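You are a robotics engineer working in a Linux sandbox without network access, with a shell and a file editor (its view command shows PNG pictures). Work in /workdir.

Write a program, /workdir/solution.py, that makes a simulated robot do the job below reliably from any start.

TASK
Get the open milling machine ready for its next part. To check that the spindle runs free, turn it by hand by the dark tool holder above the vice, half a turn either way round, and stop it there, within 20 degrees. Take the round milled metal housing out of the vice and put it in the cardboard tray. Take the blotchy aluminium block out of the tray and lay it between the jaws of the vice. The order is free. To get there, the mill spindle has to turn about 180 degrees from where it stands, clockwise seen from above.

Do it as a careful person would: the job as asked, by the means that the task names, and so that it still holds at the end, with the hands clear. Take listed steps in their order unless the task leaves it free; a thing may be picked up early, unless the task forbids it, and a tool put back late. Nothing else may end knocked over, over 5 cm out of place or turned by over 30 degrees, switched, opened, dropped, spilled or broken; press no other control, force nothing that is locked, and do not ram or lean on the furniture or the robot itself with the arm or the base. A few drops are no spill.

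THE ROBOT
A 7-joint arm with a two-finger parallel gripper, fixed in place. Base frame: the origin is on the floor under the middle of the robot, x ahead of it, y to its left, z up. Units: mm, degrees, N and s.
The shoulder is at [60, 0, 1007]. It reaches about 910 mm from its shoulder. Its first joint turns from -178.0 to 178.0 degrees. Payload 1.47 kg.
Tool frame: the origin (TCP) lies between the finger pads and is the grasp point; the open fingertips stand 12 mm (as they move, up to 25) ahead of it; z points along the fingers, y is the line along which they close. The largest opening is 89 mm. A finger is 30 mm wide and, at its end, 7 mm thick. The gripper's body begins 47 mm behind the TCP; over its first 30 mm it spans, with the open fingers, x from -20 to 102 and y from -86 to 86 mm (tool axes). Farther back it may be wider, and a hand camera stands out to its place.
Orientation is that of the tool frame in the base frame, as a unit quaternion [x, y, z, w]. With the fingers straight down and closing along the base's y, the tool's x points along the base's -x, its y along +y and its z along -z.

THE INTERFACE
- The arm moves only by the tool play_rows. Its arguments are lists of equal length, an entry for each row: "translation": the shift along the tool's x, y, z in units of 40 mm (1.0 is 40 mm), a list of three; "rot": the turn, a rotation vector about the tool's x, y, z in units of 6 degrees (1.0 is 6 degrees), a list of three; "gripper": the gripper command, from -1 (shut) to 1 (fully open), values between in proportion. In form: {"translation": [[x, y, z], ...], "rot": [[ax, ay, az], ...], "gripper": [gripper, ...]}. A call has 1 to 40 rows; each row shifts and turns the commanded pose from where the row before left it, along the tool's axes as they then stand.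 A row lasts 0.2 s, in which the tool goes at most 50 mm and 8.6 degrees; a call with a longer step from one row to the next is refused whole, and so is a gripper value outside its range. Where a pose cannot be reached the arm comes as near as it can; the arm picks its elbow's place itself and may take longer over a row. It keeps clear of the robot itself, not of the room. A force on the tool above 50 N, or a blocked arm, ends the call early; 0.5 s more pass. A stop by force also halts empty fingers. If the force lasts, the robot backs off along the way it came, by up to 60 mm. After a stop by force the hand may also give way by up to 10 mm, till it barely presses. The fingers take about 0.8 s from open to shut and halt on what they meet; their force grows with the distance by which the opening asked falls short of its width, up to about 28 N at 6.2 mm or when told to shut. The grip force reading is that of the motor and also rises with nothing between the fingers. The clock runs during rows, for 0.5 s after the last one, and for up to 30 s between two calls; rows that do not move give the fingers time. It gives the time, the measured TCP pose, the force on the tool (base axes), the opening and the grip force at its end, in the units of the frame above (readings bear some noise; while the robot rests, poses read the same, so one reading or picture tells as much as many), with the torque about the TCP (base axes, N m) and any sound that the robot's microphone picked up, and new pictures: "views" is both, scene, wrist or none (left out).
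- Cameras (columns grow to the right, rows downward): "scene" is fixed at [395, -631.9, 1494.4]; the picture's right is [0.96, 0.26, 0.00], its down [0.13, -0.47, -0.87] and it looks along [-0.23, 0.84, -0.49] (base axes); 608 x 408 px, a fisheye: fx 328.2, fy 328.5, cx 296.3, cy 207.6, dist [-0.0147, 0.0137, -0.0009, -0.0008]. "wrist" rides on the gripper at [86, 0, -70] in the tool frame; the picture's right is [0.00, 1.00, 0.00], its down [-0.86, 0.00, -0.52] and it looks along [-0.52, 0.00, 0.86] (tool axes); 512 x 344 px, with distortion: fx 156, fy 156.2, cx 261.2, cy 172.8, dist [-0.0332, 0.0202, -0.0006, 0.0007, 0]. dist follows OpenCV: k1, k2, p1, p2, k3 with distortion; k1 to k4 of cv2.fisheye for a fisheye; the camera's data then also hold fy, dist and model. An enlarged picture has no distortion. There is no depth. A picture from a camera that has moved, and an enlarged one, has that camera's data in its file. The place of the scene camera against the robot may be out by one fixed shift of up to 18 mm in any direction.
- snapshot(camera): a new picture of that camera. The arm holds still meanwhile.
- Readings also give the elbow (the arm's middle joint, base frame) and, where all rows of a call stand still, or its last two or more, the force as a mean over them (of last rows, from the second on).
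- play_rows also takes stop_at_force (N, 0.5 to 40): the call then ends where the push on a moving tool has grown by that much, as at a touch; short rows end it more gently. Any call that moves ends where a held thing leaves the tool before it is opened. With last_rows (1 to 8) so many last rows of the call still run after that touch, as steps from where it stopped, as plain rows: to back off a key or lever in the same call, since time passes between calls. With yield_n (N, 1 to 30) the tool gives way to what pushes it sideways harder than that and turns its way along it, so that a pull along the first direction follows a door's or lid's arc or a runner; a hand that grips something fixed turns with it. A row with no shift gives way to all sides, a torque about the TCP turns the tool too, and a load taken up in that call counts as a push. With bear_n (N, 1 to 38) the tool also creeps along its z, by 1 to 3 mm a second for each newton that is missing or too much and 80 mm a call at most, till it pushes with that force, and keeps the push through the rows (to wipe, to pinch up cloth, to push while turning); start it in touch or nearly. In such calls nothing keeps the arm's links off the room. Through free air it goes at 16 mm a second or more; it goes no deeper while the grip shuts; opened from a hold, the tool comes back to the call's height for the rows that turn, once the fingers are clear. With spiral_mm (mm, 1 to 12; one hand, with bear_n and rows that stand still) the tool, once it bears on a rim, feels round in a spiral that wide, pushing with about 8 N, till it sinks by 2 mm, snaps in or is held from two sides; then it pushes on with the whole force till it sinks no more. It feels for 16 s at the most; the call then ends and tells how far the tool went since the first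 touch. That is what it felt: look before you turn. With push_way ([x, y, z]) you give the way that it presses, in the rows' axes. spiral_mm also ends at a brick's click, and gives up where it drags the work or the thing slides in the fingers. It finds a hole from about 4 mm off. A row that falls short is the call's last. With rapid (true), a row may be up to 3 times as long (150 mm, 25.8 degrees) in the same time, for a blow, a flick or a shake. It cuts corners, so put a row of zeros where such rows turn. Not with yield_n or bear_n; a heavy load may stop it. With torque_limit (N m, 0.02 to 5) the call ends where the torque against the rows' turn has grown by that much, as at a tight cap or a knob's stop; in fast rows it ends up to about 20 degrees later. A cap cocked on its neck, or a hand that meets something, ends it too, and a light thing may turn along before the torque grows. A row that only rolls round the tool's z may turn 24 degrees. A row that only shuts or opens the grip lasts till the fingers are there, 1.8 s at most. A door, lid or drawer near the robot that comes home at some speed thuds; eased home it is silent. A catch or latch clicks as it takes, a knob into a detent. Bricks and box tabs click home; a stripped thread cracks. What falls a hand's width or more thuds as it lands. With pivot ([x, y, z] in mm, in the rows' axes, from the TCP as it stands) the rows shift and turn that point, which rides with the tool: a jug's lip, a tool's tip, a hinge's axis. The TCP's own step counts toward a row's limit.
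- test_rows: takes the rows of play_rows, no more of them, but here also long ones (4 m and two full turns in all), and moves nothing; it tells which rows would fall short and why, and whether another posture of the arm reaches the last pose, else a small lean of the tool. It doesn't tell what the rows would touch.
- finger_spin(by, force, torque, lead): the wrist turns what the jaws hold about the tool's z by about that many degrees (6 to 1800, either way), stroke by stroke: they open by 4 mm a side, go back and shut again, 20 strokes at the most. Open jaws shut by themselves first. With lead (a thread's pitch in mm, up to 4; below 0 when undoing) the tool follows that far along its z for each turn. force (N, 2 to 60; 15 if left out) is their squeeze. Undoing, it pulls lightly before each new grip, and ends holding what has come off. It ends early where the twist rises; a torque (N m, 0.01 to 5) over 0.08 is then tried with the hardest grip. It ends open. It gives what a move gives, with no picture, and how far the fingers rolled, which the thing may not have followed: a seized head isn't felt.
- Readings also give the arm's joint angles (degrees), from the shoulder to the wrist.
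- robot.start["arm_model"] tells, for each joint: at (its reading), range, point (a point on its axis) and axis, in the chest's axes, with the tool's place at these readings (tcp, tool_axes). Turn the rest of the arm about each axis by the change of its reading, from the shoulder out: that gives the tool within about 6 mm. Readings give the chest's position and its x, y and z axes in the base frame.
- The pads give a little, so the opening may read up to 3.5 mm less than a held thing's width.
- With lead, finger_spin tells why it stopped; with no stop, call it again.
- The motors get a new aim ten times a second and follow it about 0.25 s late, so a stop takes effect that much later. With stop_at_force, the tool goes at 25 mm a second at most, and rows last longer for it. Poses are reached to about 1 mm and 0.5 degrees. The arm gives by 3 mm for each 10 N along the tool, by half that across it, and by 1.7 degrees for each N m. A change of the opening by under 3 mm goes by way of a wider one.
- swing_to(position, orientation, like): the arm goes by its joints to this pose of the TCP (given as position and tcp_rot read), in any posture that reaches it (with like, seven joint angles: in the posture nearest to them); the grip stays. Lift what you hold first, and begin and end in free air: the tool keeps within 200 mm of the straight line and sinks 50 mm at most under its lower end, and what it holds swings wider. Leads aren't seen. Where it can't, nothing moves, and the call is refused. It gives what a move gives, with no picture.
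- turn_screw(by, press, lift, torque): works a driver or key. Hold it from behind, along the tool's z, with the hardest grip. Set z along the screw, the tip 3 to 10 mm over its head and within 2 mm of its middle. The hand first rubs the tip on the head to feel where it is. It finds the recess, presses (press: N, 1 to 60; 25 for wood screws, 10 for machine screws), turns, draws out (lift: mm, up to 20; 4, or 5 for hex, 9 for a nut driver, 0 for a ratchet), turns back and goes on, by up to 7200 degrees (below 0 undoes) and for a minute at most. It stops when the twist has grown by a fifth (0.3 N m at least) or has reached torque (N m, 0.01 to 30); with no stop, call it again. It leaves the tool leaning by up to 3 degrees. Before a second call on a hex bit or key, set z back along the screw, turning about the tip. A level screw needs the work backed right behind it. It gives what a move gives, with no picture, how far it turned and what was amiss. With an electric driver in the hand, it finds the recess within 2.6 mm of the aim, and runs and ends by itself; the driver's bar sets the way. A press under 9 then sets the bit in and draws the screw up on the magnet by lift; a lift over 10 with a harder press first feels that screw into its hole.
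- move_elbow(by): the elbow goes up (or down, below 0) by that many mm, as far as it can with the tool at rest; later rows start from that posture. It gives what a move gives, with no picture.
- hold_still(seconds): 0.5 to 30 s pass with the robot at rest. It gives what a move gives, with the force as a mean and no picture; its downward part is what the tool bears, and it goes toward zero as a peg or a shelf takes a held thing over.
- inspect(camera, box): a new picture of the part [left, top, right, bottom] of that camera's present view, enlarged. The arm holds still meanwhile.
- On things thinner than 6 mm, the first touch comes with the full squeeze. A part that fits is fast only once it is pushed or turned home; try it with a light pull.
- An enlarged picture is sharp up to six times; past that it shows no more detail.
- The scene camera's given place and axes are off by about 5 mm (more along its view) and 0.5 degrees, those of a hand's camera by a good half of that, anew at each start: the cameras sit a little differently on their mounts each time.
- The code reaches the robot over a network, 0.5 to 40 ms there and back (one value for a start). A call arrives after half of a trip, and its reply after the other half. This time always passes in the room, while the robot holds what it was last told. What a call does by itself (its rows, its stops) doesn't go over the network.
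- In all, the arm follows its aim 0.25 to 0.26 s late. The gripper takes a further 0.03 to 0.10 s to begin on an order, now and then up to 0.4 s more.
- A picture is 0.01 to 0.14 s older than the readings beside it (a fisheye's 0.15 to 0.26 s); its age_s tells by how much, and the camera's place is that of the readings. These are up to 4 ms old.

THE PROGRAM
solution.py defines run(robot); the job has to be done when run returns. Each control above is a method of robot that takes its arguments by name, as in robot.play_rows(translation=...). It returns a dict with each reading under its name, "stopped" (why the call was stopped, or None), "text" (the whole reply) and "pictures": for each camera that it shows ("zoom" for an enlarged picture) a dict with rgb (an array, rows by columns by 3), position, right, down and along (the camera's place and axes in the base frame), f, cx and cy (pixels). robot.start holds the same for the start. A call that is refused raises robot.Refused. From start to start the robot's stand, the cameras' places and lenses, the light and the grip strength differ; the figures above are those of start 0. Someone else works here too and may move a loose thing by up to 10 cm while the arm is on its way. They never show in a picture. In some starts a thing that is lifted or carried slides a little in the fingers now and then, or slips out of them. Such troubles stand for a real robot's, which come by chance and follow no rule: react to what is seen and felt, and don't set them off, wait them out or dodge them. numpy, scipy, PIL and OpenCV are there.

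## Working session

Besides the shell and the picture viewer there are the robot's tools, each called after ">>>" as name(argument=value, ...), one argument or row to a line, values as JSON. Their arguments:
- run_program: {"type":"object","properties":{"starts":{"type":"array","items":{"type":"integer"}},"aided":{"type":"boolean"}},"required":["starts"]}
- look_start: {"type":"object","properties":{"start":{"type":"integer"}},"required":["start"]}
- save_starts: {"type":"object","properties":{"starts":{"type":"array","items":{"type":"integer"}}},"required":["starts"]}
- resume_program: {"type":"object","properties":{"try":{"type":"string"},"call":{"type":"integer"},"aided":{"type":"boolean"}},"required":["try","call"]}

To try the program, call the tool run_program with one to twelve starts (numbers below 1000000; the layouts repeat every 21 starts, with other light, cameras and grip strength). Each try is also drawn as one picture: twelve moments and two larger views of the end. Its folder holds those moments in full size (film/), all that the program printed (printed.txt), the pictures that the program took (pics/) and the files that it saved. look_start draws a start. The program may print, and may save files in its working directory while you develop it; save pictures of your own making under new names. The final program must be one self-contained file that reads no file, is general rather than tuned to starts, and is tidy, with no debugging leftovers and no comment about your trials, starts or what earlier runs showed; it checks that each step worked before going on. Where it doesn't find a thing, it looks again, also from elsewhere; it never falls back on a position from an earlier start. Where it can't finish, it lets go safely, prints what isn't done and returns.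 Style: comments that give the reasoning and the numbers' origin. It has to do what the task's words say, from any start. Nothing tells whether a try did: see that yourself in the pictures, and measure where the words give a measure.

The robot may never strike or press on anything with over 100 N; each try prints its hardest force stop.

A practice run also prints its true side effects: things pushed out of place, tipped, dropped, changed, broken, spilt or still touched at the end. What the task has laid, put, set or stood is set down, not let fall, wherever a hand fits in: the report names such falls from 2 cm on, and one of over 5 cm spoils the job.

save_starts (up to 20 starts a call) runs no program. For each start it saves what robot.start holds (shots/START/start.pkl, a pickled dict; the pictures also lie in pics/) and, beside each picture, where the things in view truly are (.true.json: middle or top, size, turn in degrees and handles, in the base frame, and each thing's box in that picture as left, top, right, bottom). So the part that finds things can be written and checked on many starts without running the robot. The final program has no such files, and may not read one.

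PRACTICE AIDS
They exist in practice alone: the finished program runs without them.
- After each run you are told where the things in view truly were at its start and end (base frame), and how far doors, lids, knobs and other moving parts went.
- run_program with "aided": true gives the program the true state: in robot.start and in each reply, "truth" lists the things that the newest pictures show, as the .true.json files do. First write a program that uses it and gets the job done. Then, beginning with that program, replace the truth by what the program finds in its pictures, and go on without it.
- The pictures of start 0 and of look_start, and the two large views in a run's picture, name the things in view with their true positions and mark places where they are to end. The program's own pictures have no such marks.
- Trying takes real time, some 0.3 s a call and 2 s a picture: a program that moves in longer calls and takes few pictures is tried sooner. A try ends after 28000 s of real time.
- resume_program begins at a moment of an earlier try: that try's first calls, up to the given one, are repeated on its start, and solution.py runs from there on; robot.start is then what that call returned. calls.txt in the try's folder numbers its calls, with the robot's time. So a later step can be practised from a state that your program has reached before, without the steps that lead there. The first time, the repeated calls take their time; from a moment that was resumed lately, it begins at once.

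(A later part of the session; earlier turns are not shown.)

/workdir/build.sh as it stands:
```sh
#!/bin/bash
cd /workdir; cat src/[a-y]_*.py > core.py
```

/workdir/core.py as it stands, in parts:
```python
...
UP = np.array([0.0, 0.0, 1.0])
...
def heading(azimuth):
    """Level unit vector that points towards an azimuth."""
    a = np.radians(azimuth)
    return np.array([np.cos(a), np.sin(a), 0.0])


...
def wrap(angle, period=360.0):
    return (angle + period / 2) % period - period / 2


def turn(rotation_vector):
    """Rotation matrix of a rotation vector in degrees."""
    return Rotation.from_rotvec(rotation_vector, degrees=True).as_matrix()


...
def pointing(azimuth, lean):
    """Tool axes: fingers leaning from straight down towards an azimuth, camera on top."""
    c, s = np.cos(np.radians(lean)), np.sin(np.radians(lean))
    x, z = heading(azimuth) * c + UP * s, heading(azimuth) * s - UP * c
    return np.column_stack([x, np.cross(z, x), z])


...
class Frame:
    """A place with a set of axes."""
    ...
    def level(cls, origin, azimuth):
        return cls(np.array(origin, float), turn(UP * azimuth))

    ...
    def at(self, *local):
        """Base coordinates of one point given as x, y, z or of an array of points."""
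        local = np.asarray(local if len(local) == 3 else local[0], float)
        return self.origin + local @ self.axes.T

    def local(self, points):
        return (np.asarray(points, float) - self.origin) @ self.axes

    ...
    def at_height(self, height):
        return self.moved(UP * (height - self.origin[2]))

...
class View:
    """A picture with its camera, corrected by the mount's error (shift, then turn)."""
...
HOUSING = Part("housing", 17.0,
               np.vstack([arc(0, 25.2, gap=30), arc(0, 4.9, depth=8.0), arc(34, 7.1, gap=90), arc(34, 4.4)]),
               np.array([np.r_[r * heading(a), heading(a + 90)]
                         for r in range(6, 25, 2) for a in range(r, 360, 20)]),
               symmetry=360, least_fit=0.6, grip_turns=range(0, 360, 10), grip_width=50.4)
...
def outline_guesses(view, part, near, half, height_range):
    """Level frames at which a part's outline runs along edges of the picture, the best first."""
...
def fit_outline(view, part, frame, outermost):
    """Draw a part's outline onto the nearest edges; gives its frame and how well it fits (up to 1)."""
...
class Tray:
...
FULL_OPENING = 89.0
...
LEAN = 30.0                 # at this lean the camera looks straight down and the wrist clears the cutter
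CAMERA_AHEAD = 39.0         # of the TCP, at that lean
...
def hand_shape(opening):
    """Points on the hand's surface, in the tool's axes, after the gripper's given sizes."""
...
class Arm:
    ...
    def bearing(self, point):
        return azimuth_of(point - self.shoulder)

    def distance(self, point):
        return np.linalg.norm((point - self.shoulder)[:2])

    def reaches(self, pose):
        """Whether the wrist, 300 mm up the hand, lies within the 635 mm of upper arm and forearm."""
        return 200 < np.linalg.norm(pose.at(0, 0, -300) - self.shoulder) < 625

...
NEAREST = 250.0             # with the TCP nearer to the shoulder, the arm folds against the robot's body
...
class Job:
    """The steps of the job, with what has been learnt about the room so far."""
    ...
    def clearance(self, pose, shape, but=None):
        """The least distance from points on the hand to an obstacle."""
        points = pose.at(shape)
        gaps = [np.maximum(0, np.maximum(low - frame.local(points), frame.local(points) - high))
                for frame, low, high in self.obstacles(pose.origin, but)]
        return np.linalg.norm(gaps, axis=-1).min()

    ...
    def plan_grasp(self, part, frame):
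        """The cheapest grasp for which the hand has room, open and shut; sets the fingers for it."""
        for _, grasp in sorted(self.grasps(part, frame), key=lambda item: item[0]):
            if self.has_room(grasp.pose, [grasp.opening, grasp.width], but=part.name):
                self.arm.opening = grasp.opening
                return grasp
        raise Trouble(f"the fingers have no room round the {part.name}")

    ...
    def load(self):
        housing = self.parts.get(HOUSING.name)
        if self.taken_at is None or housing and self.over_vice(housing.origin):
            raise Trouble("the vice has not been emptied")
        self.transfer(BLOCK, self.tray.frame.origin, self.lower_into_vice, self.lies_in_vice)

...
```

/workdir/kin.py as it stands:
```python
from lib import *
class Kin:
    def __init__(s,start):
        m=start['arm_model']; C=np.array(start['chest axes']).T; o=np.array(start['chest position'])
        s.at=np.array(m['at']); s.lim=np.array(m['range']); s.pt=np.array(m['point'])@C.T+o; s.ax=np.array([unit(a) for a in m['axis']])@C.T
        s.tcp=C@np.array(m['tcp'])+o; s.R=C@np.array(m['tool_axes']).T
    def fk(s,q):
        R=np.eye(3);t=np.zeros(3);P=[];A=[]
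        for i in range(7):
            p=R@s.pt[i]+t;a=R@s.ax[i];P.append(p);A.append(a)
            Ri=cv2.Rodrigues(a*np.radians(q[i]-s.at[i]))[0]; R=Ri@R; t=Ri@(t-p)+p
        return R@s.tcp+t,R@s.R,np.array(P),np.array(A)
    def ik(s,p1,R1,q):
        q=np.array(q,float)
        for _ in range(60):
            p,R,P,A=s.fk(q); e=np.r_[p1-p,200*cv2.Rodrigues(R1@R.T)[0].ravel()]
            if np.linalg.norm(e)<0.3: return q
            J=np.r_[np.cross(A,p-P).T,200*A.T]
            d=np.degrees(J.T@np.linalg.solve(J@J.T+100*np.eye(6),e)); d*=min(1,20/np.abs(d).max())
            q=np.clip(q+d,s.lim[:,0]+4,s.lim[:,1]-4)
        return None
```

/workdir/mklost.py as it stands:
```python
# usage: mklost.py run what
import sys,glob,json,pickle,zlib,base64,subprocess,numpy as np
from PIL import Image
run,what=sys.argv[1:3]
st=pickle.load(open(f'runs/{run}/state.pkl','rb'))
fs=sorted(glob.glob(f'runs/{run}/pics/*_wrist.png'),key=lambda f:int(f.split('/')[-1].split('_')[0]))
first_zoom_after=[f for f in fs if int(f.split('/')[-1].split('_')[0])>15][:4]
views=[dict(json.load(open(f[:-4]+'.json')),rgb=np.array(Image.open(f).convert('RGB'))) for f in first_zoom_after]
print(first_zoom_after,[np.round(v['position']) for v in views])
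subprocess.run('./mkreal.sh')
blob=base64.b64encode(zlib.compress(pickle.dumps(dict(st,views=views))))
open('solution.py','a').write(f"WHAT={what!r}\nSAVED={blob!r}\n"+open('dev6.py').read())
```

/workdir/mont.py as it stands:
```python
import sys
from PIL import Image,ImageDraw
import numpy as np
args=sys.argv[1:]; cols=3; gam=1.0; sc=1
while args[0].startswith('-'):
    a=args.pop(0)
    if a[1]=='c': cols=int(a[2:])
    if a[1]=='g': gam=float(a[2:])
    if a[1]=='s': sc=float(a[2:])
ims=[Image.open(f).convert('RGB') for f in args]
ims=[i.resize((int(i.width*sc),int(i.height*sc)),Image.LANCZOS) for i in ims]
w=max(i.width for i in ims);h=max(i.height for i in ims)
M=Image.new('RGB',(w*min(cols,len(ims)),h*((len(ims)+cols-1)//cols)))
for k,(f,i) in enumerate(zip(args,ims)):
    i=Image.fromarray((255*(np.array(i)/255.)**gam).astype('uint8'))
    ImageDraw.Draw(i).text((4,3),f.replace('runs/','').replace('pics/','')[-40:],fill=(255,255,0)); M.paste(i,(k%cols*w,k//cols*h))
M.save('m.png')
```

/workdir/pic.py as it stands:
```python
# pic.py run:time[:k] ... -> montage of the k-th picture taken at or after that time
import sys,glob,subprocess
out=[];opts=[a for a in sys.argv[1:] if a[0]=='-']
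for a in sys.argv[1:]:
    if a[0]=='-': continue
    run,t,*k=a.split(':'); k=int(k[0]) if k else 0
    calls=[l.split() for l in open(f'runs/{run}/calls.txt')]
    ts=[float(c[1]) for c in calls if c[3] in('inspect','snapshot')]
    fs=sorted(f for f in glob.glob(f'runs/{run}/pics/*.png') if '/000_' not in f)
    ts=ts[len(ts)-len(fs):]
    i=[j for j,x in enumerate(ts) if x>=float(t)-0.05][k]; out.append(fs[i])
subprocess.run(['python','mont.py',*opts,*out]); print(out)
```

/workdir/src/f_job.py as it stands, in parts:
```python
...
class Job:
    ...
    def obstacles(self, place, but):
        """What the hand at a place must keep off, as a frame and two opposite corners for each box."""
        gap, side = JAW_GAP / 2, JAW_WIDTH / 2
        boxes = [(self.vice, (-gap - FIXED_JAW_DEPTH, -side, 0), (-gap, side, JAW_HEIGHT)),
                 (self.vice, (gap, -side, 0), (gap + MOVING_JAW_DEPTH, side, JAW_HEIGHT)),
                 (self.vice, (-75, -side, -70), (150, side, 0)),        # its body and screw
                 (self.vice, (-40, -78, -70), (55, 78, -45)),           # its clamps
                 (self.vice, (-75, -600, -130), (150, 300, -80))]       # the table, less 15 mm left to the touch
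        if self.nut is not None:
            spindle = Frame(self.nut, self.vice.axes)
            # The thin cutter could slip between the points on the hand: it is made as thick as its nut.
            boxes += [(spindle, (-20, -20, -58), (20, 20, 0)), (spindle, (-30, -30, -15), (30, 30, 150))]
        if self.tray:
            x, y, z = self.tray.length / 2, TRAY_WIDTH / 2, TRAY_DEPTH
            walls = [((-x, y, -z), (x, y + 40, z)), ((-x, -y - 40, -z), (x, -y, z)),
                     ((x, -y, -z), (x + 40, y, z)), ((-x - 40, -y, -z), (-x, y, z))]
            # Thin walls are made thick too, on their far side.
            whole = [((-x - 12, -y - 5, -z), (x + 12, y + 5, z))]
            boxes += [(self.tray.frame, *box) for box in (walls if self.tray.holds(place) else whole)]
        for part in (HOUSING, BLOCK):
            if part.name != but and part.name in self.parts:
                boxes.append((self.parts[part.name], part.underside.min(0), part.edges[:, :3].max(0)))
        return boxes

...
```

>>> run_program(
  starts=[0,1,2,3,4,5,19,40],
)

```text
start 0: the program ran to its end; ended at 221 s after 149 calls; force stops 0; side effects: none; picture: runs/066_start0/film.png
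truly, at the start (base frame, mm): mill spindle middle [431.0, 361.0, 1273.0], turned to 0.0 degrees (shut 0.0, open 360.0); milled metal housing middle [426.0, 355.0, 944.0], turned -135.0 degrees; cardboard tray middle [218.0, -491.0, 886.0], turned -136.0 degrees; tarnished aluminium block middle [197.0, -469.0, 873.0], turned -135.0 degrees; machine vice top [431.0, 361.0, 930.0], turned -135.0 degrees; screen console middle [292.0, -166.0, 902.0], turned -135.0 degrees; console run button middle [276.0, -290.0, 940.0], slid to -0.0 (shut 0.0, open 2.0)
truly, at the end (base frame, mm): mill spindle middle [431.0, 361.0, 1273.0], turned to 0.0 degrees (shut 0.0, open 360.0); milled metal housing middle [279.0, -552.0, 871.0], turned 154.0 degrees; cardboard tray middle [218.0, -491.0, 886.0], turned -136.0 degrees; tarnished aluminium block middle [433.0, 361.0, 940.0], turned -45.0 degrees; machine vice top [431.0, 361.0, 930.0], turned -135.0 degrees; vice jaw middle [470.0, 399.0, 935.0], slid to 0.0 (shut 0.0, open 19.0)
truly, parts that move: mill spindle turns from 0 (shut) to 360 (open) degrees: 0 at the start, 0 to 0 on the way, 0 at the end; console run button slides from 0 (shut) to 2 (open) mm: -0 at the start, -0 to -0 on the way, -0 at the end; vice jaw slides from 0 (shut) to 19 (open) mm: 0 at the start, 0 to 0 on the way, 0 at the end
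Trying again: DROP
Trying again: DROP

start 1: the program ran to its end; ended at 227 s after 157 calls; force stops 0; side effects: none; picture: runs/066_start1/film.png
truly, at the start (base frame, mm): mill spindle middle [502.0, 290.0, 1273.0], turned to 0.0 degrees (shut 0.0, open 360.0); milled metal housing middle [497.0, 285.0, 944.0], turned -135.0 degrees; cardboard tray middle [289.0, -561.0, 886.0], turned -136.0 degrees; tarnished aluminium block middle [268.0, -540.0, 873.0], turned -135.0 degrees; machine vice top [502.0, 290.0, 930.0], turned -135.0 degrees; spindle head middle [595.0, 383.0, 1506.0], slid to 0.0 (shut 0.0, open 250.0)
truly, at the end (base frame, mm): mill spindle middle [502.0, 290.0, 1273.0], turned to 0.0 degrees (shut 0.0, open 360.0); milled metal housing middle [348.0, -620.0, 871.0], turned 145.0 degrees; cardboard tray middle [289.0, -561.0, 886.0], turned -136.0 degrees; tarnished aluminium block middle [502.0, 289.0, 940.0], turned -45.0 degrees; machine vice top [502.0, 290.0, 930.0], turned -135.0 degrees; vice jaw middle [541.0, 329.0, 935.0], slid to 0.0 (shut 0.0, open 19.0)
truly, parts that move: mill spindle turns from 0 (shut) to 360 (open) degrees: 0 at the start, 0 to 0 on the way, 0 at the end; spindle head slides from 0 (shut) to 250 (open) mm: 0 at the start, 0 to 0 on the way, 0 at the end; vice jaw slides from 0 (shut) to 19 (open) mm: 0 at the start, 0 to 0 on the way, 0 at the end; console run button slides from 0 (shut) to 2 (open) mm: -0 at the start, -0 to -0 on the way, -0 at the end; mill door slides from 0 (shut) to 710 (open) mm: 710 at the start, 710 to 710 on the way, 710 at the end
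Trying again: DROP
Trying again: DROP

start 2: the program ran to its end; ended at 717 s after 649 calls; force stops 0; side effects: spare was dropped, not set down; tarnished aluminium block was let fall 12 cm into its place; picture: runs/066_start2/film.png
truly, at the start (base frame, mm): mill spindle middle [467.0, 325.0, 1273.0], turned to 0.0 degrees (shut 0.0, open 360.0); milled metal housing middle [462.0, 320.0, 944.0], turned -135.0 degrees; cardboard tray middle [253.0, -526.0, 886.0], turned -136.0 degrees; tarnished aluminium block middle [233.0, -505.0, 873.0], turned -135.0 degrees; machine vice top [467.0, 325.0, 930.0], turned -135.0 degrees; screen console middle [327.0, -201.0, 902.0], turned -135.0 degrees; console run button middle [311.0, -325.0, 940.0], slid to -0.0 (shut 0.0, open 2.0); braided console lead middle [178.0, -187.0, 845.0]
truly, at the end (base frame, mm): mill spindle middle [467.0, 325.0, 1273.0], turned to 0.0 degrees (shut 0.0, open 360.0); milled metal housing middle [152.0, -422.0, 871.0], turned 136.0 degrees; cardboard tray middle [251.0, -528.0, 886.0], turned -135.0 degrees; tarnished aluminium block middle [339.0, -395.0, 870.0], turned -84.0 degrees; machine vice top [467.0, 325.0, 930.0], turned -135.0 degrees; vice jaw middle [505.0, 364.0, 935.0], slid to 0.0 (shut 0.0, open 19.0); vice valve middle [-21.0, 403.0, 1070.0], turned to 0.0 degrees (shut 0.0, open 90.0); cycle start button middle [-18.0, 407.0, 1290.0], slid to -0.0 (shut 0.0, open 4.0)
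truly, parts that move: mill spindle turns from 0 (shut) to 360 (open) degrees: 0 at the start, 0 to 0 on the way, 0 at the end; console run button slides from 0 (shut) to 2 (open) mm: -0 at the start, -0 to -0 on the way, -0 at the end; vice jaw slides from 0 (shut) to 19 (open) mm: 0 at the start, 0 to 0 on the way, 0 at the end; vice valve turns from 0 (shut) to 90 (open) degrees: 0 at the start, 0 to 0 on the way, 0 at the end; cycle start button slides from 0 (shut) to 4 (open) mm: -0 at the start, -0 to -0 on the way, -0 at the end
Trying again: DROP
Trying again: DROP
Trying again: the hand touched something on its way to the block
Trying again: the hand touched something on its way to the block
Trying again: the hand touched something on its way to the block
Trying again: the hand touched something on its way to the block
Trying again: the hand touched something on its way to the block
Trying again: the hand touched something on its way to the block
Trying again: the hand touched something on its way to the block
Trying again: the hand touched something on its way to the block
Trying again: the hand touched something on its way to the block
Trying again: the hand touched something on its way to the block
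Trying again: the hand touched something on its way to the block
FAILED the block could not be moved 716.7

start 3: the program ran to its end; ended at 304 s after 200 calls; force stops 0; side effects: none; picture: runs/066_start3/film.png
truly, at the start (base frame, mm): mill spindle middle [431.0, 361.0, 1273.0], turned to 0.0 degrees (shut 0.0, open 360.0); milled metal housing middle [426.0, 356.0, 944.0], turned -135.0 degrees; cardboard tray middle [218.0, -491.0, 886.0], turned -136.0 degrees; tarnished aluminium block middle [197.0, -469.0, 873.0], turned -135.0 degrees; machine vice top [431.0, 361.0, 930.0], turned -135.0 degrees
truly, at the end (base frame, mm): milled metal housing middle [277.0, -550.0, 871.0], turned 145.0 degrees; cardboard tray middle [218.0, -491.0, 886.0], turned -136.0 degrees; tarnished aluminium block middle [427.0, 362.0, 940.0], turned -44.0 degrees; machine vice top [431.0, 361.0, 930.0], turned -135.0 degrees; vice jaw middle [470.0, 399.0, 935.0], slid to 0.0 (shut 0.0, open 19.0); vice valve middle [-57.0, 438.0, 1070.0], turned to 0.0 degrees (shut 0.0, open 90.0)
truly, parts that move: mill spindle turns from 0 (shut) to 360 (open) degrees: 0 at the start, 0 to 0 on the way, 0 at the end; console run button slides from 0 (shut) to 2 (open) mm: -0 at the start, -0 to -0 on the way, -0 at the end; vice jaw slides from 0 (shut) to 19 (open) mm: 0 at the start, 0 to 0 on the way, 0 at the end; vice valve turns from 0 (shut) to 90 (open) degrees: 0 at the start, 0 to 0 on the way, 0 at the end
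Trying again: DROP
Trying again: nothing was felt under the part
Trying again: DROP

start 4: the program ran to its end; ended at 159 s after 123 calls; force stops 0; side effects: part was dropped, not set down; milled metal housing was let fall 17 cm into its place; picture: runs/066_start4/film.png
truly, at the start (base frame, mm): mill spindle middle [502.0, 290.0, 1273.0], turned to 0.0 degrees (shut 0.0, open 360.0); milled metal housing middle [497.0, 285.0, 944.0], turned -135.0 degrees; cardboard tray middle [289.0, -561.0, 886.0], turned -136.0 degrees; tarnished aluminium block middle [268.0, -540.0, 873.0], turned -135.0 degrees; machine vice top [502.0, 290.0, 930.0], turned -135.0 degrees
truly, at the end (base frame, mm): mill spindle middle [502.0, 290.0, 1273.0], turned to 0.0 degrees (shut 0.0, open 360.0); milled metal housing middle [538.0, 103.0, 816.0], turned -172.0 degrees; machine vice top [502.0, 290.0, 930.0], turned -135.0 degrees; vice jaw middle [541.0, 329.0, 935.0], slid to 0.0 (shut 0.0, open 19.0); coolant reservoir lid middle [-9.0, 344.0, 826.0], turned to -0.0 degrees (shut 0.0, open 92.0)
truly, parts that move: mill spindle turns from 0 (shut) to 360 (open) degrees: 0 at the start, 0 to 0 on the way, 0 at the end; console run button slides from 0 (shut) to 2 (open) mm: -0 at the start, -0 to -0 on the way, -0 at the end; vice jaw slides from 0 (shut) to 19 (open) mm: 0 at the start, 0 to 0 on the way, 0 at the end; coolant reservoir lid turns from 0 (shut) to 92 (open) degrees: -0 at the start, -0 to -0 on the way, -0 at the end
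Trying again: DROP
FAILED a move was stopped: stopped in row 1: the arm was blocked; the commanded pose is now the measured one 158.8

start 5: the program ran to its end; ended at 347 s after 243 calls; force stops 0; side effects: none; picture: runs/066_start5/film.png
truly, at the start (base frame, mm): mill spindle middle [467.0, 325.0, 1273.0], turned to 0.0 degrees (shut 0.0, open 360.0); milled metal housing middle [462.0, 320.0, 944.0], turned -135.0 degrees; cardboard tray middle [254.0, -526.0, 886.0], turned -136.0 degrees; tarnished aluminium block middle [233.0, -505.0, 873.0], turned -135.0 degrees; machine vice top [467.0, 325.0, 930.0], turned -135.0 degrees; spindle head middle [560.0, 418.0, 1506.0], slid to 0.0 (shut 0.0, open 250.0)
truly, at the end (base frame, mm): mill spindle middle [467.0, 325.0, 1273.0], turned to 0.0 degrees (shut 0.0, open 360.0); milled metal housing middle [320.0, -571.0, 871.0], turned 104.0 degrees; cardboard tray middle [253.0, -526.0, 886.0], turned -136.0 degrees; tarnished aluminium block middle [467.0, 329.0, 940.0], turned -45.0 degrees; machine vice top [467.0, 325.0, 930.0], turned -135.0 degrees; vice jaw middle [505.0, 364.0, 935.0], slid to 0.0 (shut 0.0, open 19.0); vice valve middle [-21.0, 403.0, 1070.0], turned to 0.0 degrees (shut 0.0, open 90.0)
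truly, parts that move: mill spindle turns from 0 (shut) to 360 (open) degrees: 0 at the start, 0 to 0 on the way, 0 at the end; spindle head slides from 0 (shut) to 250 (open) mm: 0 at the start, 0 to 0 on the way, 0 at the end; vice valve turns from 0 (shut) to 90 (open) degrees: 0 at the start, 0 to 0 on the way, 0 at the end; vice jaw slides from 0 (shut) to 19 (open) mm: 0 at the start, 0 to 0 on the way, 0 at the end; console run button slides from 0 (shut) to 2 (open) mm: -0 at the start, -0 to -0 on the way, -0 at the end
Trying again: DROP
Trying again: the part slipped out of the fingers
Trying again: the part slipped out of the fingers
Trying again: DROP

start 19: the program ran to its end; ended at 376 s after 333 calls; force stops 0; side effects: none; picture: runs/066_start19/film.png
truly, at the start (base frame, mm): milled metal housing middle [250.0, 603.0, 944.0], turned -90.0 degrees; cardboard tray middle [701.0, -143.0, 886.0], turned -91.0 degrees; tarnished aluminium block middle [671.0, -142.0, 873.0], turned -90.0 degrees; machine vice top [250.0, 610.0, 930.0], turned -90.0 degrees; braided console lead middle [408.0, 44.0, 845.0]; console run button middle [600.0, 40.0, 940.0], slid to -0.0 (shut 0.0, open 2.0); screen console middle [524.0, 139.0, 902.0], turned -90.0 degrees
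truly, at the end (base frame, mm): milled metal housing middle [787.0, -147.0, 871.0], turned -157.0 degrees; cardboard tray middle [701.0, -143.0, 886.0], turned -91.0 degrees; tarnished aluminium block middle [251.0, 607.0, 940.0], turned 0.0 degrees; machine vice top [250.0, 610.0, 930.0], turned -90.0 degrees; vice jaw middle [250.0, 665.0, 935.0], slid to 0.0 (shut 0.0, open 19.0)
truly, parts that move: console run button slides from 0 (shut) to 2 (open) mm: -0 at the start, -0 to -0 on the way, -0 at the end; mill spindle turns from 0 (shut) to 360 (open) degrees: 0 at the start, 0 to 0 on the way, 0 at the end; vice jaw slides from 0 (shut) to 19 (open) mm: 0 at the start, 0 to 0 on the way, 0 at the end; coolant reservoir lid turns from 0 (shut) to 92 (open) degrees: -0 at the start, -0 to -0 on the way, -0 at the end; vice valve turns from 0 (shut) to 90 (open) degrees: 0 at the start, 0 to 0 on the way, 0 at the end
Trying again: DROP
Trying again: DROP

start 40: the program ran to its end; ended at 275 s after 223 calls; force stops 0; side effects: none; picture: runs/066_start40/film.png
truly, at the start (base frame, mm): mill spindle middle [250.0, 610.0, 1273.0], turned to 0.0 degrees (shut 0.0, open 360.0); milled metal housing middle [250.0, 603.0, 944.0], turned -90.0 degrees; cardboard tray middle [701.0, -143.0, 886.0], turned -91.0 degrees; tarnished aluminium block middle [671.0, -143.0, 873.0], turned -90.0 degrees; machine vice top [250.0, 610.0, 930.0], turned -90.0 degrees
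truly, at the end (base frame, mm): mill spindle middle [250.0, 610.0, 1273.0], turned to 0.0 degrees (shut 0.0, open 360.0); milled metal housing middle [799.0, -138.0, 871.0], turned 35.0 degrees; cardboard tray middle [701.0, -143.0, 886.0], turned -91.0 degrees; tarnished aluminium block middle [251.0, 605.0, 940.0], turned 180.0 degrees; machine vice top [250.0, 610.0, 930.0], turned -90.0 degrees; vice jaw middle [250.0, 665.0, 935.0], slid to 0.0 (shut 0.0, open 19.0)
truly, parts that move: mill spindle turns from 0 (shut) to 360 (open) degrees: 0 at the start, 0 to 0 on the way, 0 at the end; console run button slides from 0 (shut) to 2 (open) mm: -0 at the start, -0 to -0 on the way, -0 at the end; vice valve turns from 0 (shut) to 90 (open) degrees: 0 at the start, 0 to 0 on the way, 0 at the end; cycle start button slides from 0 (shut) to 4 (open) mm: -0 at the start, -0 to -0 on the way, -0 at the end; vice jaw slides from 0 (shut) to 19 (open) mm: 0 at the start, 0 to 0 on the way, 0 at the end; program dial turns from 0 (shut) to 90 (open) degrees: 0 at the start, 0 to 0 on the way, 0 at the end; work light switch turns from 0 (shut) to 90 (open) degrees: 0 at the start, 0 to 0 on the way, 0 at the end; coolant reservoir lid turns from 0 (shut) to 92 (open) degrees: -0 at the start, -0 to -0 on the way, -0 at the end
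Trying again: DROP
Trying again: DROP
Trying again: the fingers have no room round the block
```

```bash
cd /workdir && grep -v examine runs/066_start4/dev.txt | cut -c1-170; tail -14 runs/066_start4/joints.txt; echo; grep -v examine runs/066_start2/dev.txt | cut -c1-130 | tail -42 | head -30
```

```text
vice [502.2 290.  928. ] 44.8 5 0.17
tray [-753. -454.  -63.] 434
things [[-752.0, -424.0, -63.0]]
  confirm 0.76 miss 0.7 dz -4.0
found housing 17.0 [ 1.  0. 19.] 180 tilt 1 0.76 t 46.8
  stop [ 3. -1. 26.] -10 30 dz -2.9
grasp [ 2. -0. 31.] -10 51.1 0.92 dz 2.0
at [-125. -180.   86.]
changes [(-104, -145, -120, 0.74), (12, 15, -60, 0.36), (81, -483, -20, 0.28), (-221, -226, 20, 0.21), (14, 308, -60, 0.2), (-32, -583, -120, 0.17), (24, -441, -80, 0.17)
  confirm 0.75 miss 7.0 dz -28.7
92.2 26 [ 19. -25.  -6. 146.  -5.  29.   4.] [  -8.  -32. 1297.] [ 496.  102. 1010.]
93.2 1 [ 20. -26.  -6. 146.  -5.  30.   4.] [ -16.  -32. 1293.] [ 492.  105. 1013.]
105.9 2 [ 18. -43.  -4. 157.  -6.  36.   4.] [ -89.  -56. 1257.] [ 424.   89. 1014.]
108.7 10 [ 33. -14.  -0. 136.   2.  28.  -4.] [  44.  -14. 1304.] [ 476.  273. 1012.]
109.9 1 [ 33. -14.   2. 136.   1.  28.  -0.] [  41.  -10. 1305.] [ 468.  287. 1013.]
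116.7 2 [ 35. -29.   0. 149.   0.  31.   0.] [ -21.  -58. 1288.] [ 410.  245. 1013.]
119.9 11 [ 12. -18. -11. 139.  -7.  29.   6.] [  23.  -18. 1302.] [ 544.    4. 1014.]
129.2 5 [ 10.  24. -11.  90.   7.  37.  -4.] [ 223.   18. 1255.] [ 760.    4. 1013.]
136.1 2 [ 12.  10. -12. 109.   4.  31.  -2.] [ 165.   11. 1286.] [ 691.    4. 1013.]
138.8 9 [  9. -35. -12. 151. -12.  33.   8.] [ -58.  -30. 1277.] [ 467.  -25. 1013.]
139.5 1 [  8. -35. -11. 152. -12.  33.   9.] [ -63.  -28. 1277.] [ 467.  -25. 1014.]
147.4 16 [ 51.  -7. -22. 126.  22.  37. -47.] [ 8.500e+01 -1.000e+00  1.303e+03] [ 502.  291. 1013.]
157.8 7 [ 57. -10.   2. 132.   7.  28. -11.] [5.800e+01 1.000e+00 1.307e+03] [ 322.  449. 1013.]
158.8 1 [ 56. -14.   2. 136.   8.  29. -12.] [  45.  -16. 1308.] [ 320.  424. 1010.]

at [-568. -423.   87.]
changes [(-607, -420, -40, 0.8), (-738, -318, -60, 0.77), (-543, -406, 0, 0.62), (-727, -420, -60, 0.54), (-2, -430, -40, 0.31), (
  confirm 0.88 miss 0.5 dz 1.8
found block 19 [-600. -421.  -50.] 51 tilt 1 0.88 t 195.7
  stop [-585. -433.  -23.] -39 10 dz 21.1
changes [(-607, -421, -40, 0.82), (-734, -322, -60, 0.77), (-529, -400, 20, 0.63), (-738, -446, -120, 0.54), (8, -448, -60, 0.17)]
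  confirm 0.89 miss 0.5 dz 0.0
found block 19 [-599. -421.  -51.] 51 tilt 0 0.89 t 246.3
  stop [-598. -418.   -1.] -129 45 dz 41.1
changes [(-607, -421, -40, 0.8), (-734, -322, -60, 0.77), (-546, -403, 0, 0.62), (-766, -439, -80, 0.55)]
  confirm 0.88 miss 0.4 dz -2.0
found block 19 [-599. -421.  -53.] 51 tilt 0 0.88 t 294.7
changes [(-607, -421, -40, 0.81), (-737, -319, -60, 0.8), (-529, -400, 20, 0.63), (-727, -421, -60, 0.53), (-41, -357, -20, 0.16),
  confirm 0.88 miss 0.8 dz -0.6
found block 19 [-599. -421.  -52.] 51 tilt 1 0.88 t 342.6
  stop [-587. -430.  -20.] -39 10 dz 24.1
changes [(-606, -421, -40, 0.8), (-737, -319, -60, 0.79), (-546, -403, 0, 0.61), (-769, -435, -80, 0.57)]
  confirm 0.87 miss 0.7 dz 0.3
found block 19 [-599. -421.  -51.] 51 tilt 0 0.87 t 394.6
  stop [-581. -435.  -26.] -39 10 dz 20.5
changes [(-607, -421, -40, 0.81), (-737, -325, -60, 0.8), (-546, -403, 0, 0.61), (-766, -439, -80, 0.55), (-59, -445, 0, 0.23), (-
  confirm 0.89 miss 0.6 dz -0.4
found block 19 [-599. -421.  -52.] 51 tilt 0 0.89 t 447.2
  stop [-598. -417.   -1.] -129 45 dz 41.0
changes [(-606, -421, -40, 0.81), (-737, -319, -60, 0.77), (-546, -403, 0, 0.63), (-221, -360, 20, 0.61), (-246, -420, -20, 0.37),
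  confirm 0.87 miss 0.6 dz -1.4
found block 19 [-599. -421.  -53.] 51 tilt 0 0.87 t 496.1
  stop [-582. -435.  -26.] -39 10 dz 19.0
changes [(-606, -421, -40, 0.82), (-737, -319, -60, 0.78), (-529, -400, 20, 0.62), (-766, -432, -80, 0.55), (-122, -410, -40, 0.23
  confirm 0.88 miss 0.9 dz -1.2
```

View /workdir/runs/066_start4/film.png

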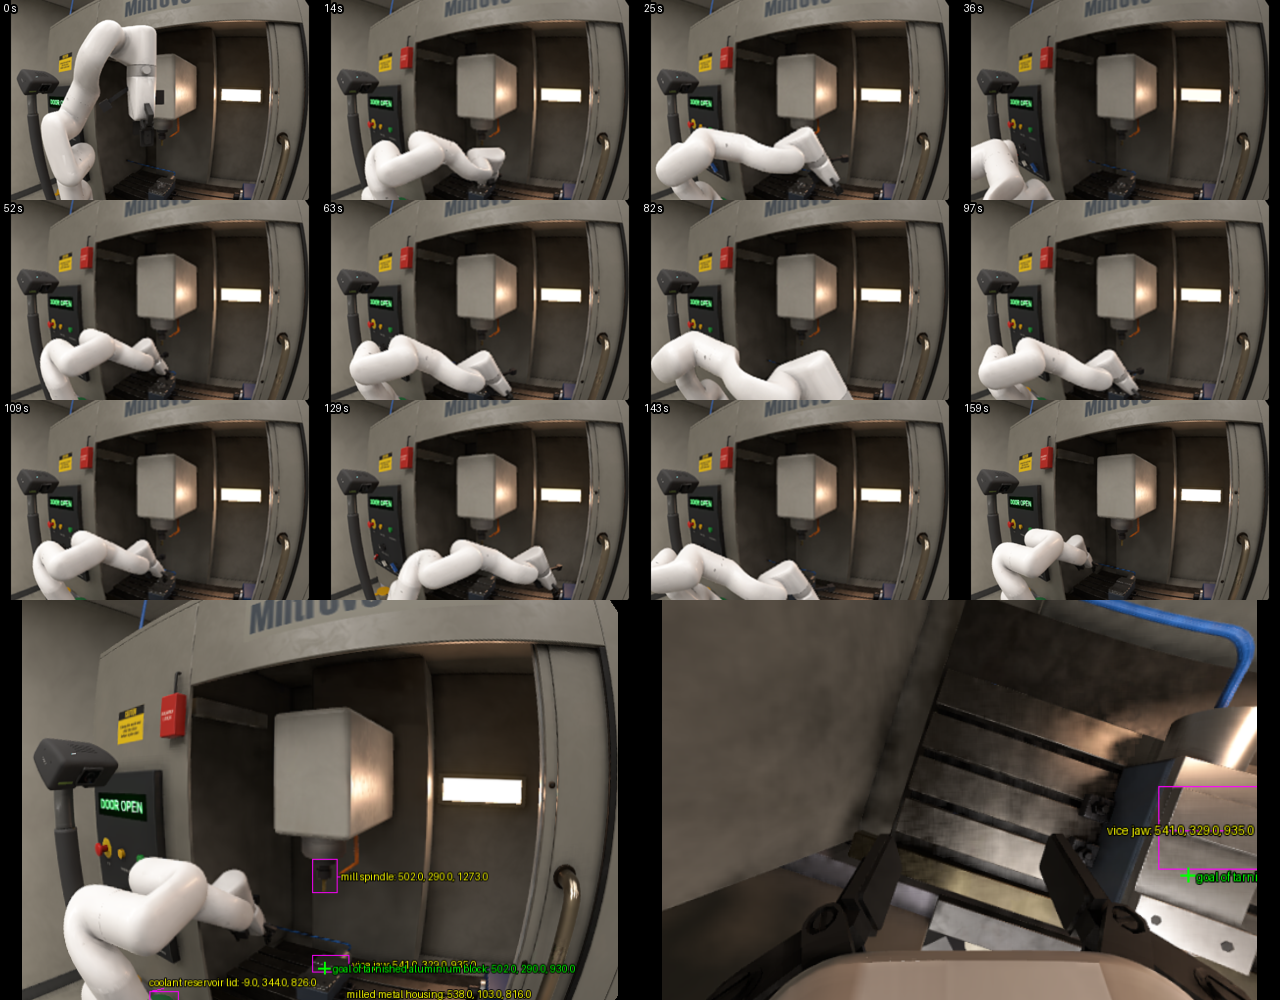

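```bash
cd /workdir && python - <<'E'
import json,glob,numpy as np
seen={}
for f in sorted(glob.glob('shots/*/*.true.json')+glob.glob('shots/*/pics/*.true.json')):
    d=json.load(open(f)); items=d if isinstance(d,list) else d.get('things',d)
    items=items if isinstance(items,list) else [dict(v,name=k) for k,v in items.items()]
    st=int(f.split('/')[1])
    for t in items:
        if st%21 in(19,) and t['name'] not in seen: seen[t['name']]=t
for k,t in seen.items(): print({a:b for a,b in t.items() if a!='box'})
E
grep examine runs/066_start4/dev.txt | sed -n 4,40p; python pic.py -s0.8 066_start4:93.2:0 066_start4:93.2:1 066_start4:105.9:0 066_start2:195:0 066_start2:199:0 066_start2:240:0
```

```text
{'name': 'milled metal housing', 'centre': [250.0, 603.0, 944.0], 'size': [67.0, 51.0, 17.0], 'yaw': -90.0, 'tilt': 9, 'foot_top_z': [930.0, 957.0]}
{'name': 'cardboard tray', 'centre': [701.0, -143.0, 886.0], 'size': [206.0, 459.0, 52.0], 'yaw': -91.0, 'tilt': 0, 'foot_top_z': [860.0, 912.0]}
{'name': 'tarnished aluminium block', 'centre': [671.0, -142.0, 873.0], 'size': [64.0, 56.0, 19.0], 'yaw': -90.0, 'tilt': 0, 'foot_top_z': [863.0, 882.0]}
{'name': 'machine vice', 'top': [250.0, 610.0, 930.0], 'size': [66.0, 96.0], 'yaw': -90.0}
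{'name': 'braided console lead', 'centre': [408.0, 44.0, 845.0], 'corners': [[435.0, 31.0, 863.0], [401.0, 60.0, 816.0], [401.0, 42.0, 852.0], [435.0, 31.0, 863.0]], 'top_z': 864.0}
{'name': 'console run button', 'centre': [600.0, 40.0, 940.0], 'handles': [[599.0, 40.0, 942.0]], 'moves': 'slides', 'axis': [0.26, 0.01, -0.97], 'now': -0.0, 'shut_open': [0.0, 2.0]}
{'name': 'screen console', 'centre': [524.0, 139.0, 902.0], 'size': [289.0, 213.0, 83.0], 'yaw': -90.0, 'tilt': 0, 'foot_top_z': [860.0, 943.0]}
{'name': 'mill spindle', 'centre': [250.0, 610.0, 1273.0], 'moves': 'turns', 'axis': [0.0, 0.0, -1.0], 'pivot': [250.0, 610.0, 1260.0], 'now': 0.0, 'shut_open': [0.0, 360.0]}
  examine 93.2 [-104. -145. -115.] 35 0.65
  examine 93.2 [-101. -162. -110.] 12 0.61
  examine 93.2 [ -93. -161. -110.] 12 0.67
  examine 93.2 [-137. -114. -128.] 12 0.54
  examine 93.2 [ -94. -122. -119.] 12 0.59
  examine 93.2 [-137. -175.  -94.] 12 0.44
  examine 93.2 [-133. -115.  -56.] 12 0.56
  examine 93.2 [ -82. -126.   33.] 12 0.46
  examine 93.2 [-132. -178.  -56.] 12 0.45
  examine 93.2 [-104. -145.  -82.] 35 0.42
  examine 93.2 [ -97. -105.   54.] 12 0.52
  examine 93.2 [ -97. -113.   51.] 12 0.6
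  examine 93.2 [ -98. -114.   34.] 12 0.6
  examine 93.2 [-97. -89.  20.] 12 0.66
  examine 93.2 [ -97. -100.   20.] 12 0.0
  examine 93.2 [ -98. -130.   47.] 12 0.53
  examine 93.2 [ -97. -116.   15.] 12 0.6
  examine 93.2 [-147. -196.  -18.] 12 0.2
  examine 105.9 [ -92. -163. -121.] 15 0.75
  examine 109.9 [ 12.  15. -55.] 35 0.58
  examine 109.9 [12. 83. 20.] 12 0.51
  examine 109.9 [-31.  76.   5.] 12 0.44
  examine 109.9 [-40.  69.   5.] 12 0.42
  examine 109.9 [ 79.  91. -86.] 12 0.41
  examine 109.9 [ 2. 71. 15.] 12 0.52
  examine 109.9 [-22.  70.  20.] 12 0.5
  examine 109.9 [ 3. 17. 42.] 12 0.6
  examine 109.9 [-15.  67.  42.] 12 0.48
  examine 116.7 [ 4. 12. 55.] 15 0.45
  examine 129.2 [  81. -483.  -15.] 35 0.52
  examine 129.2 [  55. -447.  -12.] 12 0.5
  examine 129.2 [  58. -456.  -78.] 12 0.66
  examine 129.2 [  82. -451.  -63.] 12 0.46
  examine 129.2 [ 102. -489.  -63.] 12 0.52
  examine 129.2 [  52. -399.   20.] 12 0.49
  examine 129.2 [  59. -436.   -6.] 12 0.5
  examine 129.2 [  37. -450.   15.] 12 0.55
['runs/066_start4/pics/079_zoom.png', 'runs/066_start4/pics/080_zoom.png', 'runs/066_start4/pics/102_zoom.png', 'runs/066_start2/pics/177_zoom.png', 'runs/066_start2/pics/181_zoom.png', 'runs/066_start2/pics/210_zoom.png']
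```

View /workdir/m.png

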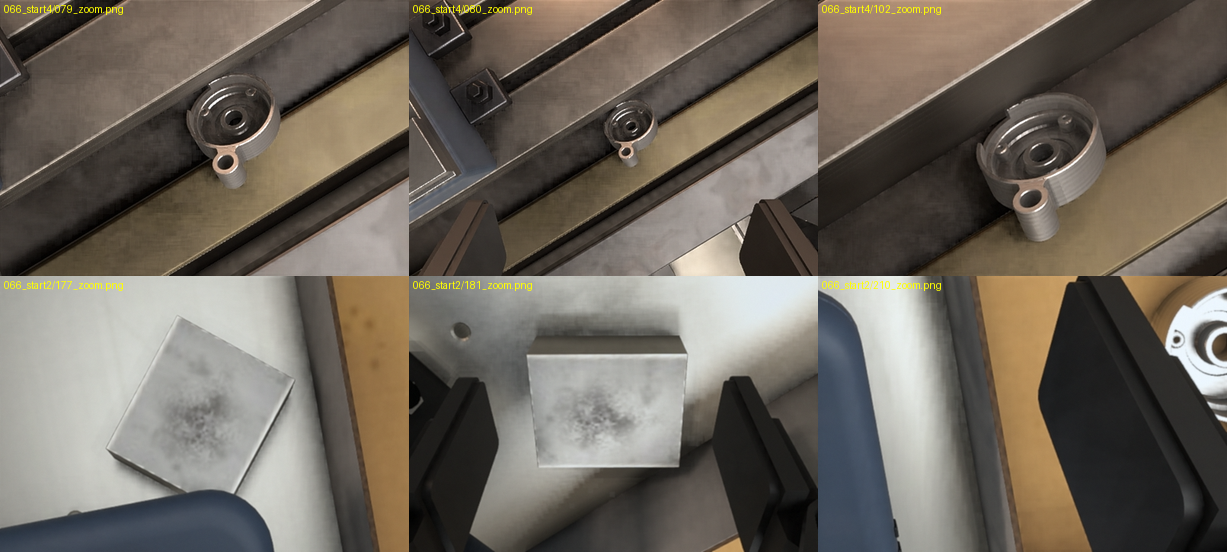

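```bash
cd /workdir && python - <<'E'
import json,glob,numpy as np
from core import *
seen={}
for f in sorted(glob.glob('shots/*/*.true.json')+glob.glob('shots/*/pics/*.true.json')):
    d=json.load(open(f)); items=d if isinstance(d,list) else d.get('things',d)
    v=[t for t in items if t['name']=='machine vice']
    for t in items:
        if v and t['name'] not in seen and ('door' in t['name'] or 'head' in t['name'] or 'valve' in t['name'] or 'hose' in t['name'] or 'coolant' in t['name']):
            F=Frame.level(v[0]['top'],v[0]['yaw']+180); seen[t['name']]=1
            print(f,{a:b for a,b in t.items() if a!='box'}, np.round(F.local(t['centre'])), np.round(F.local(t.get('handles',[[0,0,0]]))))
E
cat cell.py | head -40; ls shots | head -30
```

```text
shots/1/pics/000_scene.true.json {'name': 'spindle head', 'centre': [595.0, 383.0, 1506.0], 'moves': 'slides', 'axis': [0.0, 0.0, -1.0], 'now': 0.0, 'shut_open': [0.0, 250.0]} [132.  -0. 576.] [[-560.  150. -930.]]
from kin import *
BOX=dict(lwall=(-240,-190,250,1000,0,2100),panel=(-335,-230,330,620,1030,1550),rwall=(-240,-170,-1500,-455,0,2100),handle=(-300,-230,-550,-490,850,1400),
 lintel=(-240,-170,-600,400,1725,2200),head=(-115,400,-120,120,1385,1680),nose=(-50,50,-50,50,1320,1385),holder=(-20,20,-20,20,1210,1320),
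 table=(-240,400,-1000,1000,0,870),vice=(-75,150,-55,55,0,945),bench=(-1600,-240,-1200,-150,0,860),console=(-620,-320,-385,-165,0,945),cups=(-400,-240,290,560,0,880))
B=np.array(list(BOX.values()),float); LO=B[:,0::2]; HI=B[:,1::2]
def balls(k,q):
    p,R,P,A=k.fk(q); corner=P[4]-A[4]*342
    L=[]
    def seg(a,b,r,n): L.extend([np.r_[a+(b-a)*t,r] for t in np.linspace(0,1,n)])
    seg(P[1],P[2] if 0 else P[1]+A[2]*293,70,5); seg(P[3],P[3],100,1); seg(corner+A[4]*60,P[4]-A[4]*60,55,6); seg(P[4],P[4],80,1)
    seg(p-R[:,2]*250,p-R[:,2]*120,48,4)
    return np.array(L)
def clear(k,q,o,M):
    L=balls(k,q); C=(L[:,:3]-o)@M
    D=np.linalg.norm(np.maximum(0,np.maximum(LO[None]-C[:,None],C[:,None]-HI[None])),axis=2)-L[:,3:]
    i,j=np.unravel_index(D.argmin(),D.shape); return D[i,j],list(BOX)[j],i
0
1
10
11
12
13
14
15
16
17
18
19
2
20
21
22
23
24
25
26
27
28
29
3
30
31
32
33
34
35
```

```bash
cd /workdir && cat > t43.py <<'E'
from core import *
import json,pickle,time
from PIL import Image
run='runs/066_start4'
st=pickle.load(open(run+'/state.pkl','rb')); V=Frame(*st['vice'])
def load(n): 
    f=f'{run}/pics/{n}_zoom'; return View(dict(json.load(open(f+'.json')),rgb=np.array(Image.open(f+'.png').convert('RGB'))),st['err'])
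true=np.array([538,103,816.]); print(V.local(true))
for n in ('079','080','082','102'):
    v=load(n); top=true+UP*8
    gs=outline_guesses(v,HOUSING,top,20,(top[2]-22,top[2]+22))[:5]
    res=[]
    for g in gs:
        for tv in [(0,0,0)]+[20*heading(a) for a in range(0,360,90)]:
            for o in (False,True):
                f,s=fit_outline(v,HOUSING,Frame(g.origin,turn(tv)@g.axes),o)
                res.append((round(s,2),np.round(V.local(f.origin)).tolist(),round(np.degrees(np.arccos(f.axes[2,2]))),round(wrap(f.azimuth-V.azimuth)),any(tv)))
    res.sort(reverse=True); print(n,res[:3],[r for r in res if not r[-1]][0])
E
python t43.py
```

```text
[-106.39602001 -157.87730983 -111.96139721]
079 [(0.65, [-93.0, -163.0, -124.0], 0, 147, False), (0.64, [-93.0, -164.0, -128.0], 1, 147, False), (0.64, [-93.0, -164.0, -128.0], 1, 146, True)] (0.65, [-93.0, -163.0, -124.0], 0, 147, False)
080 [(0.74, [-101.0, -162.0, -108.0], 1, 152, True), (0.72, [-101.0, -161.0, -118.0], 1, 154, True), (0.71, [-102.0, -162.0, -111.0], 1, 152, True)] (0.7, [-101.0, -161.0, -107.0], 1, 152, False)
082 [(0.67, [-93.0, -164.0, -130.0], 1, 147, True), (0.66, [-92.0, -163.0, -121.0], 0, 147, False), (0.63, [-101.0, -161.0, -105.0], 1, 152, False)] (0.66, [-92.0, -163.0, -121.0], 0, 147, False)
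102 [(0.76, [-99.0, -167.0, -128.0], 4, 144, False), (0.72, [-101.0, -163.0, -113.0], 5, 129, True), (0.71, [-99.0, -167.0, -129.0], 3, 143, True)] (0.76, [-99.0, -167.0, -128.0], 4, 144, False)
```

```bash
cd /workdir && python - <<'E'
p='src/f_job.py'; s=open(p).read()
s=s.replace('''                 (self.vice, (-75, -600, -130), (150, 300, -80))]       # the table, less 15 mm left to the touch
''','''                 (self.vice, (-75, -600, -130), (150, 300, -80)),       # the table, less 15 mm left to the touch
                 (self.vice, (-245, 225, -130), (400, 700, 800)),       # the doorway's sides, and 25 mm
                 (self.vice, (-300, -900, -130), (-165, -430, 800))]    # more for the wrist's joints
''')
open(p,'w').write(s)
E
awk '$2>=55 && $2<=66' runs/066_start4/calls.txt; python mklost.py 066_start4 housing
```

```text
40 55.7 s play_rows
41 57.6 s play_rows
42 58.4 s play_rows
43 59.9 s play_rows
44 60.9 s play_rows
45 63.2 s play_rows
46 64.8 s play_rows
47 65.9 s play_rows
['runs/066_start4/pics/021_wrist.png', 'runs/066_start4/pics/025_wrist.png', 'runs/066_start4/pics/029_wrist.png', 'runs/066_start4/pics/032_wrist.png'] [array([ 400.,  222., 1227.]), array([ 568.,  -11., 1227.]), array([ 485., -306., 1227.]), array([ 252., -526., 1228.])]
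```

>>> resume_program(
  try="066_start4",
  call=46,
)

```text
start 4: the program ran to its end; ended at 172 s after 71 calls; force stops 0; side effects: none; picture: runs/067_start4/film.png
truly, at the start (base frame, mm): mill spindle middle [502.0, 290.0, 1273.0], turned to 0.0 degrees (shut 0.0, open 360.0); milled metal housing middle [497.0, 285.0, 944.0], turned -135.0 degrees; cardboard tray middle [289.0, -561.0, 886.0], turned -136.0 degrees; tarnished aluminium block middle [268.0, -540.0, 873.0], turned -135.0 degrees; machine vice top [502.0, 290.0, 930.0], turned -135.0 degrees
truly, at the end (base frame, mm): mill spindle middle [502.0, 290.0, 1273.0], turned to 0.0 degrees (shut 0.0, open 360.0); milled metal housing middle [344.0, -613.0, 871.0], turned 102.0 degrees; cardboard tray middle [289.0, -561.0, 886.0], turned -136.0 degrees; machine vice top [502.0, 290.0, 930.0], turned -135.0 degrees; vice jaw middle [541.0, 329.0, 935.0], slid to 0.0 (shut 0.0, open 19.0); vice valve middle [14.0, 368.0, 1070.0], turned to 0.0 degrees (shut 0.0, open 90.0); cycle start button middle [18.0, 371.0, 1290.0], slid to -0.0 (shut 0.0, open 4.0)
truly, parts that move: mill spindle turns from 0 (shut) to 360 (open) degrees: 0 at the start, 0 to 0 on the way, 0 at the end; console run button slides from 0 (shut) to 2 (open) mm: -0 at the start, -0 to -0 on the way, -0 at the end; vice jaw slides from 0 (shut) to 19 (open) mm: 0 at the start, 0 to 0 on the way, 0 at the end; vice valve turns from 0 (shut) to 90 (open) degrees: 0 at the start, 0 to 0 on the way, 0 at the end; cycle start button slides from 0 (shut) to 4 (open) mm: -0 at the start, -0 to -0 on the way, -0 at the end
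DONE 171.7
```

```bash
cd /workdir && ./build.sh && cat > t44.py <<'E'
from core import *
import pickle
class R: pass
for vz in ((250,610,929.4,90),(431,361,929.4,45),(467,325,929.4,45),(502,290,929.4,45)):
    r=R(); r.start=pickle.load(open('shots/0/start.pkl','rb')); j=Job(r); arm=j.arm
    j.vice=Frame.level(vz[:3],vz[3]); j.nut=j.vice.at(0,0,325); j.tray_glimpse=j.vice.at(-752,-452,-65)
    j.tray=Tray(Frame.level(j.tray_glimpse,vz[3]-90),436)
    print(vz)
    for u in (100,0,-100,-200,-300,-400):
        row=[]
        for v in (400,300,200,100,0,-100,-200,-300,-400,-500,-600):
            point=j.vice.at(u,v,-80); bearing=arm.bearing(point); res='  --'
            for back in CAMERA_AHEAD + np.arange(0, 200, 20):
                place = arm.shoulder + heading(bearing) * max(arm.distance(point) - back, NEAREST)
                pose = Frame(place, pointing(bearing, LEAN)).at_height(j.travel_height)
                if arm.reaches(pose) and j.clearance(pose, hand_shape(FULL_OPENING)) > 15:
                    res='%4d'%(back-CAMERA_AHEAD); break
            row.append(res)
        print('%5d'%u,*row)
    for az in (180,150,0):
        g=j.plan_grasp(HOUSING,Frame.level(j.vice.at(0,0,18),vz[3]+az)); print(round(wrap(g.pose.azimuth-vz[3])),end=' ')
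    print()
E
python t44.py
```

```text
(250, 610, 929.4, 90)
  100   --   --   --    0   60   80   60  120  180   --   --
    0   --   --   --    0    0    0    0   40  100   --   --
 -100   --   --   --    0    0    0    0    0  100   --   --
 -200  140  120  100    0    0    0    0    0   80  160   --
 -300   40   20    0    0    0    0    0    0   20  120   --
 -400    0    0    0    0    0    0    0    0    0   20   80
-20 -20 -20 
(431, 361, 929.4, 45)
  100   --   --   --   20   60   40    0    0    0   60   --
    0   --   --   --    0    0    0    0    0    0   --   --
 -100   --   --  180    0    0    0    0    0  100   --   --
 -200   --  140   80    0    0    0    0    0   80  160   --
 -300  100   80    0    0    0    0    0    0   20  120   --
 -400    0    0    0    0    0    0    0    0    0   40   40
0 0 0 
(467, 325, 929.4, 45)
  100   --   --   --    0   60   60    0    0   20   80  160
    0   --   --   --    0    0    0    0    0    0   20   --
 -100   --   --   --    0    0    0    0    0  100   --   --
 -200   --   --   --    0    0    0    0    0   80  160   --
 -300  100   --   --    0    0    0    0    0   20  120   --
 -400    0    0   --   --    0    0    0    0    0   40   40
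-10 -10 -10 
(502, 290, 929.4, 45)
  100   --   --   --    0   60   60    0    0   60  120   --
    0   --   --   --    0    0    0    0    0    0   --   --
 -100   --   --   --    0    0    0    0    0   80   --   --
 -200   --   --   --    0    0    0    0    0   80  160   --
 -300   80   --   --    0    0    0    0    0   20  120   --
 -400    0    0   --    0    0    0    0    0    0   40   40
-10 -10 -10 
```

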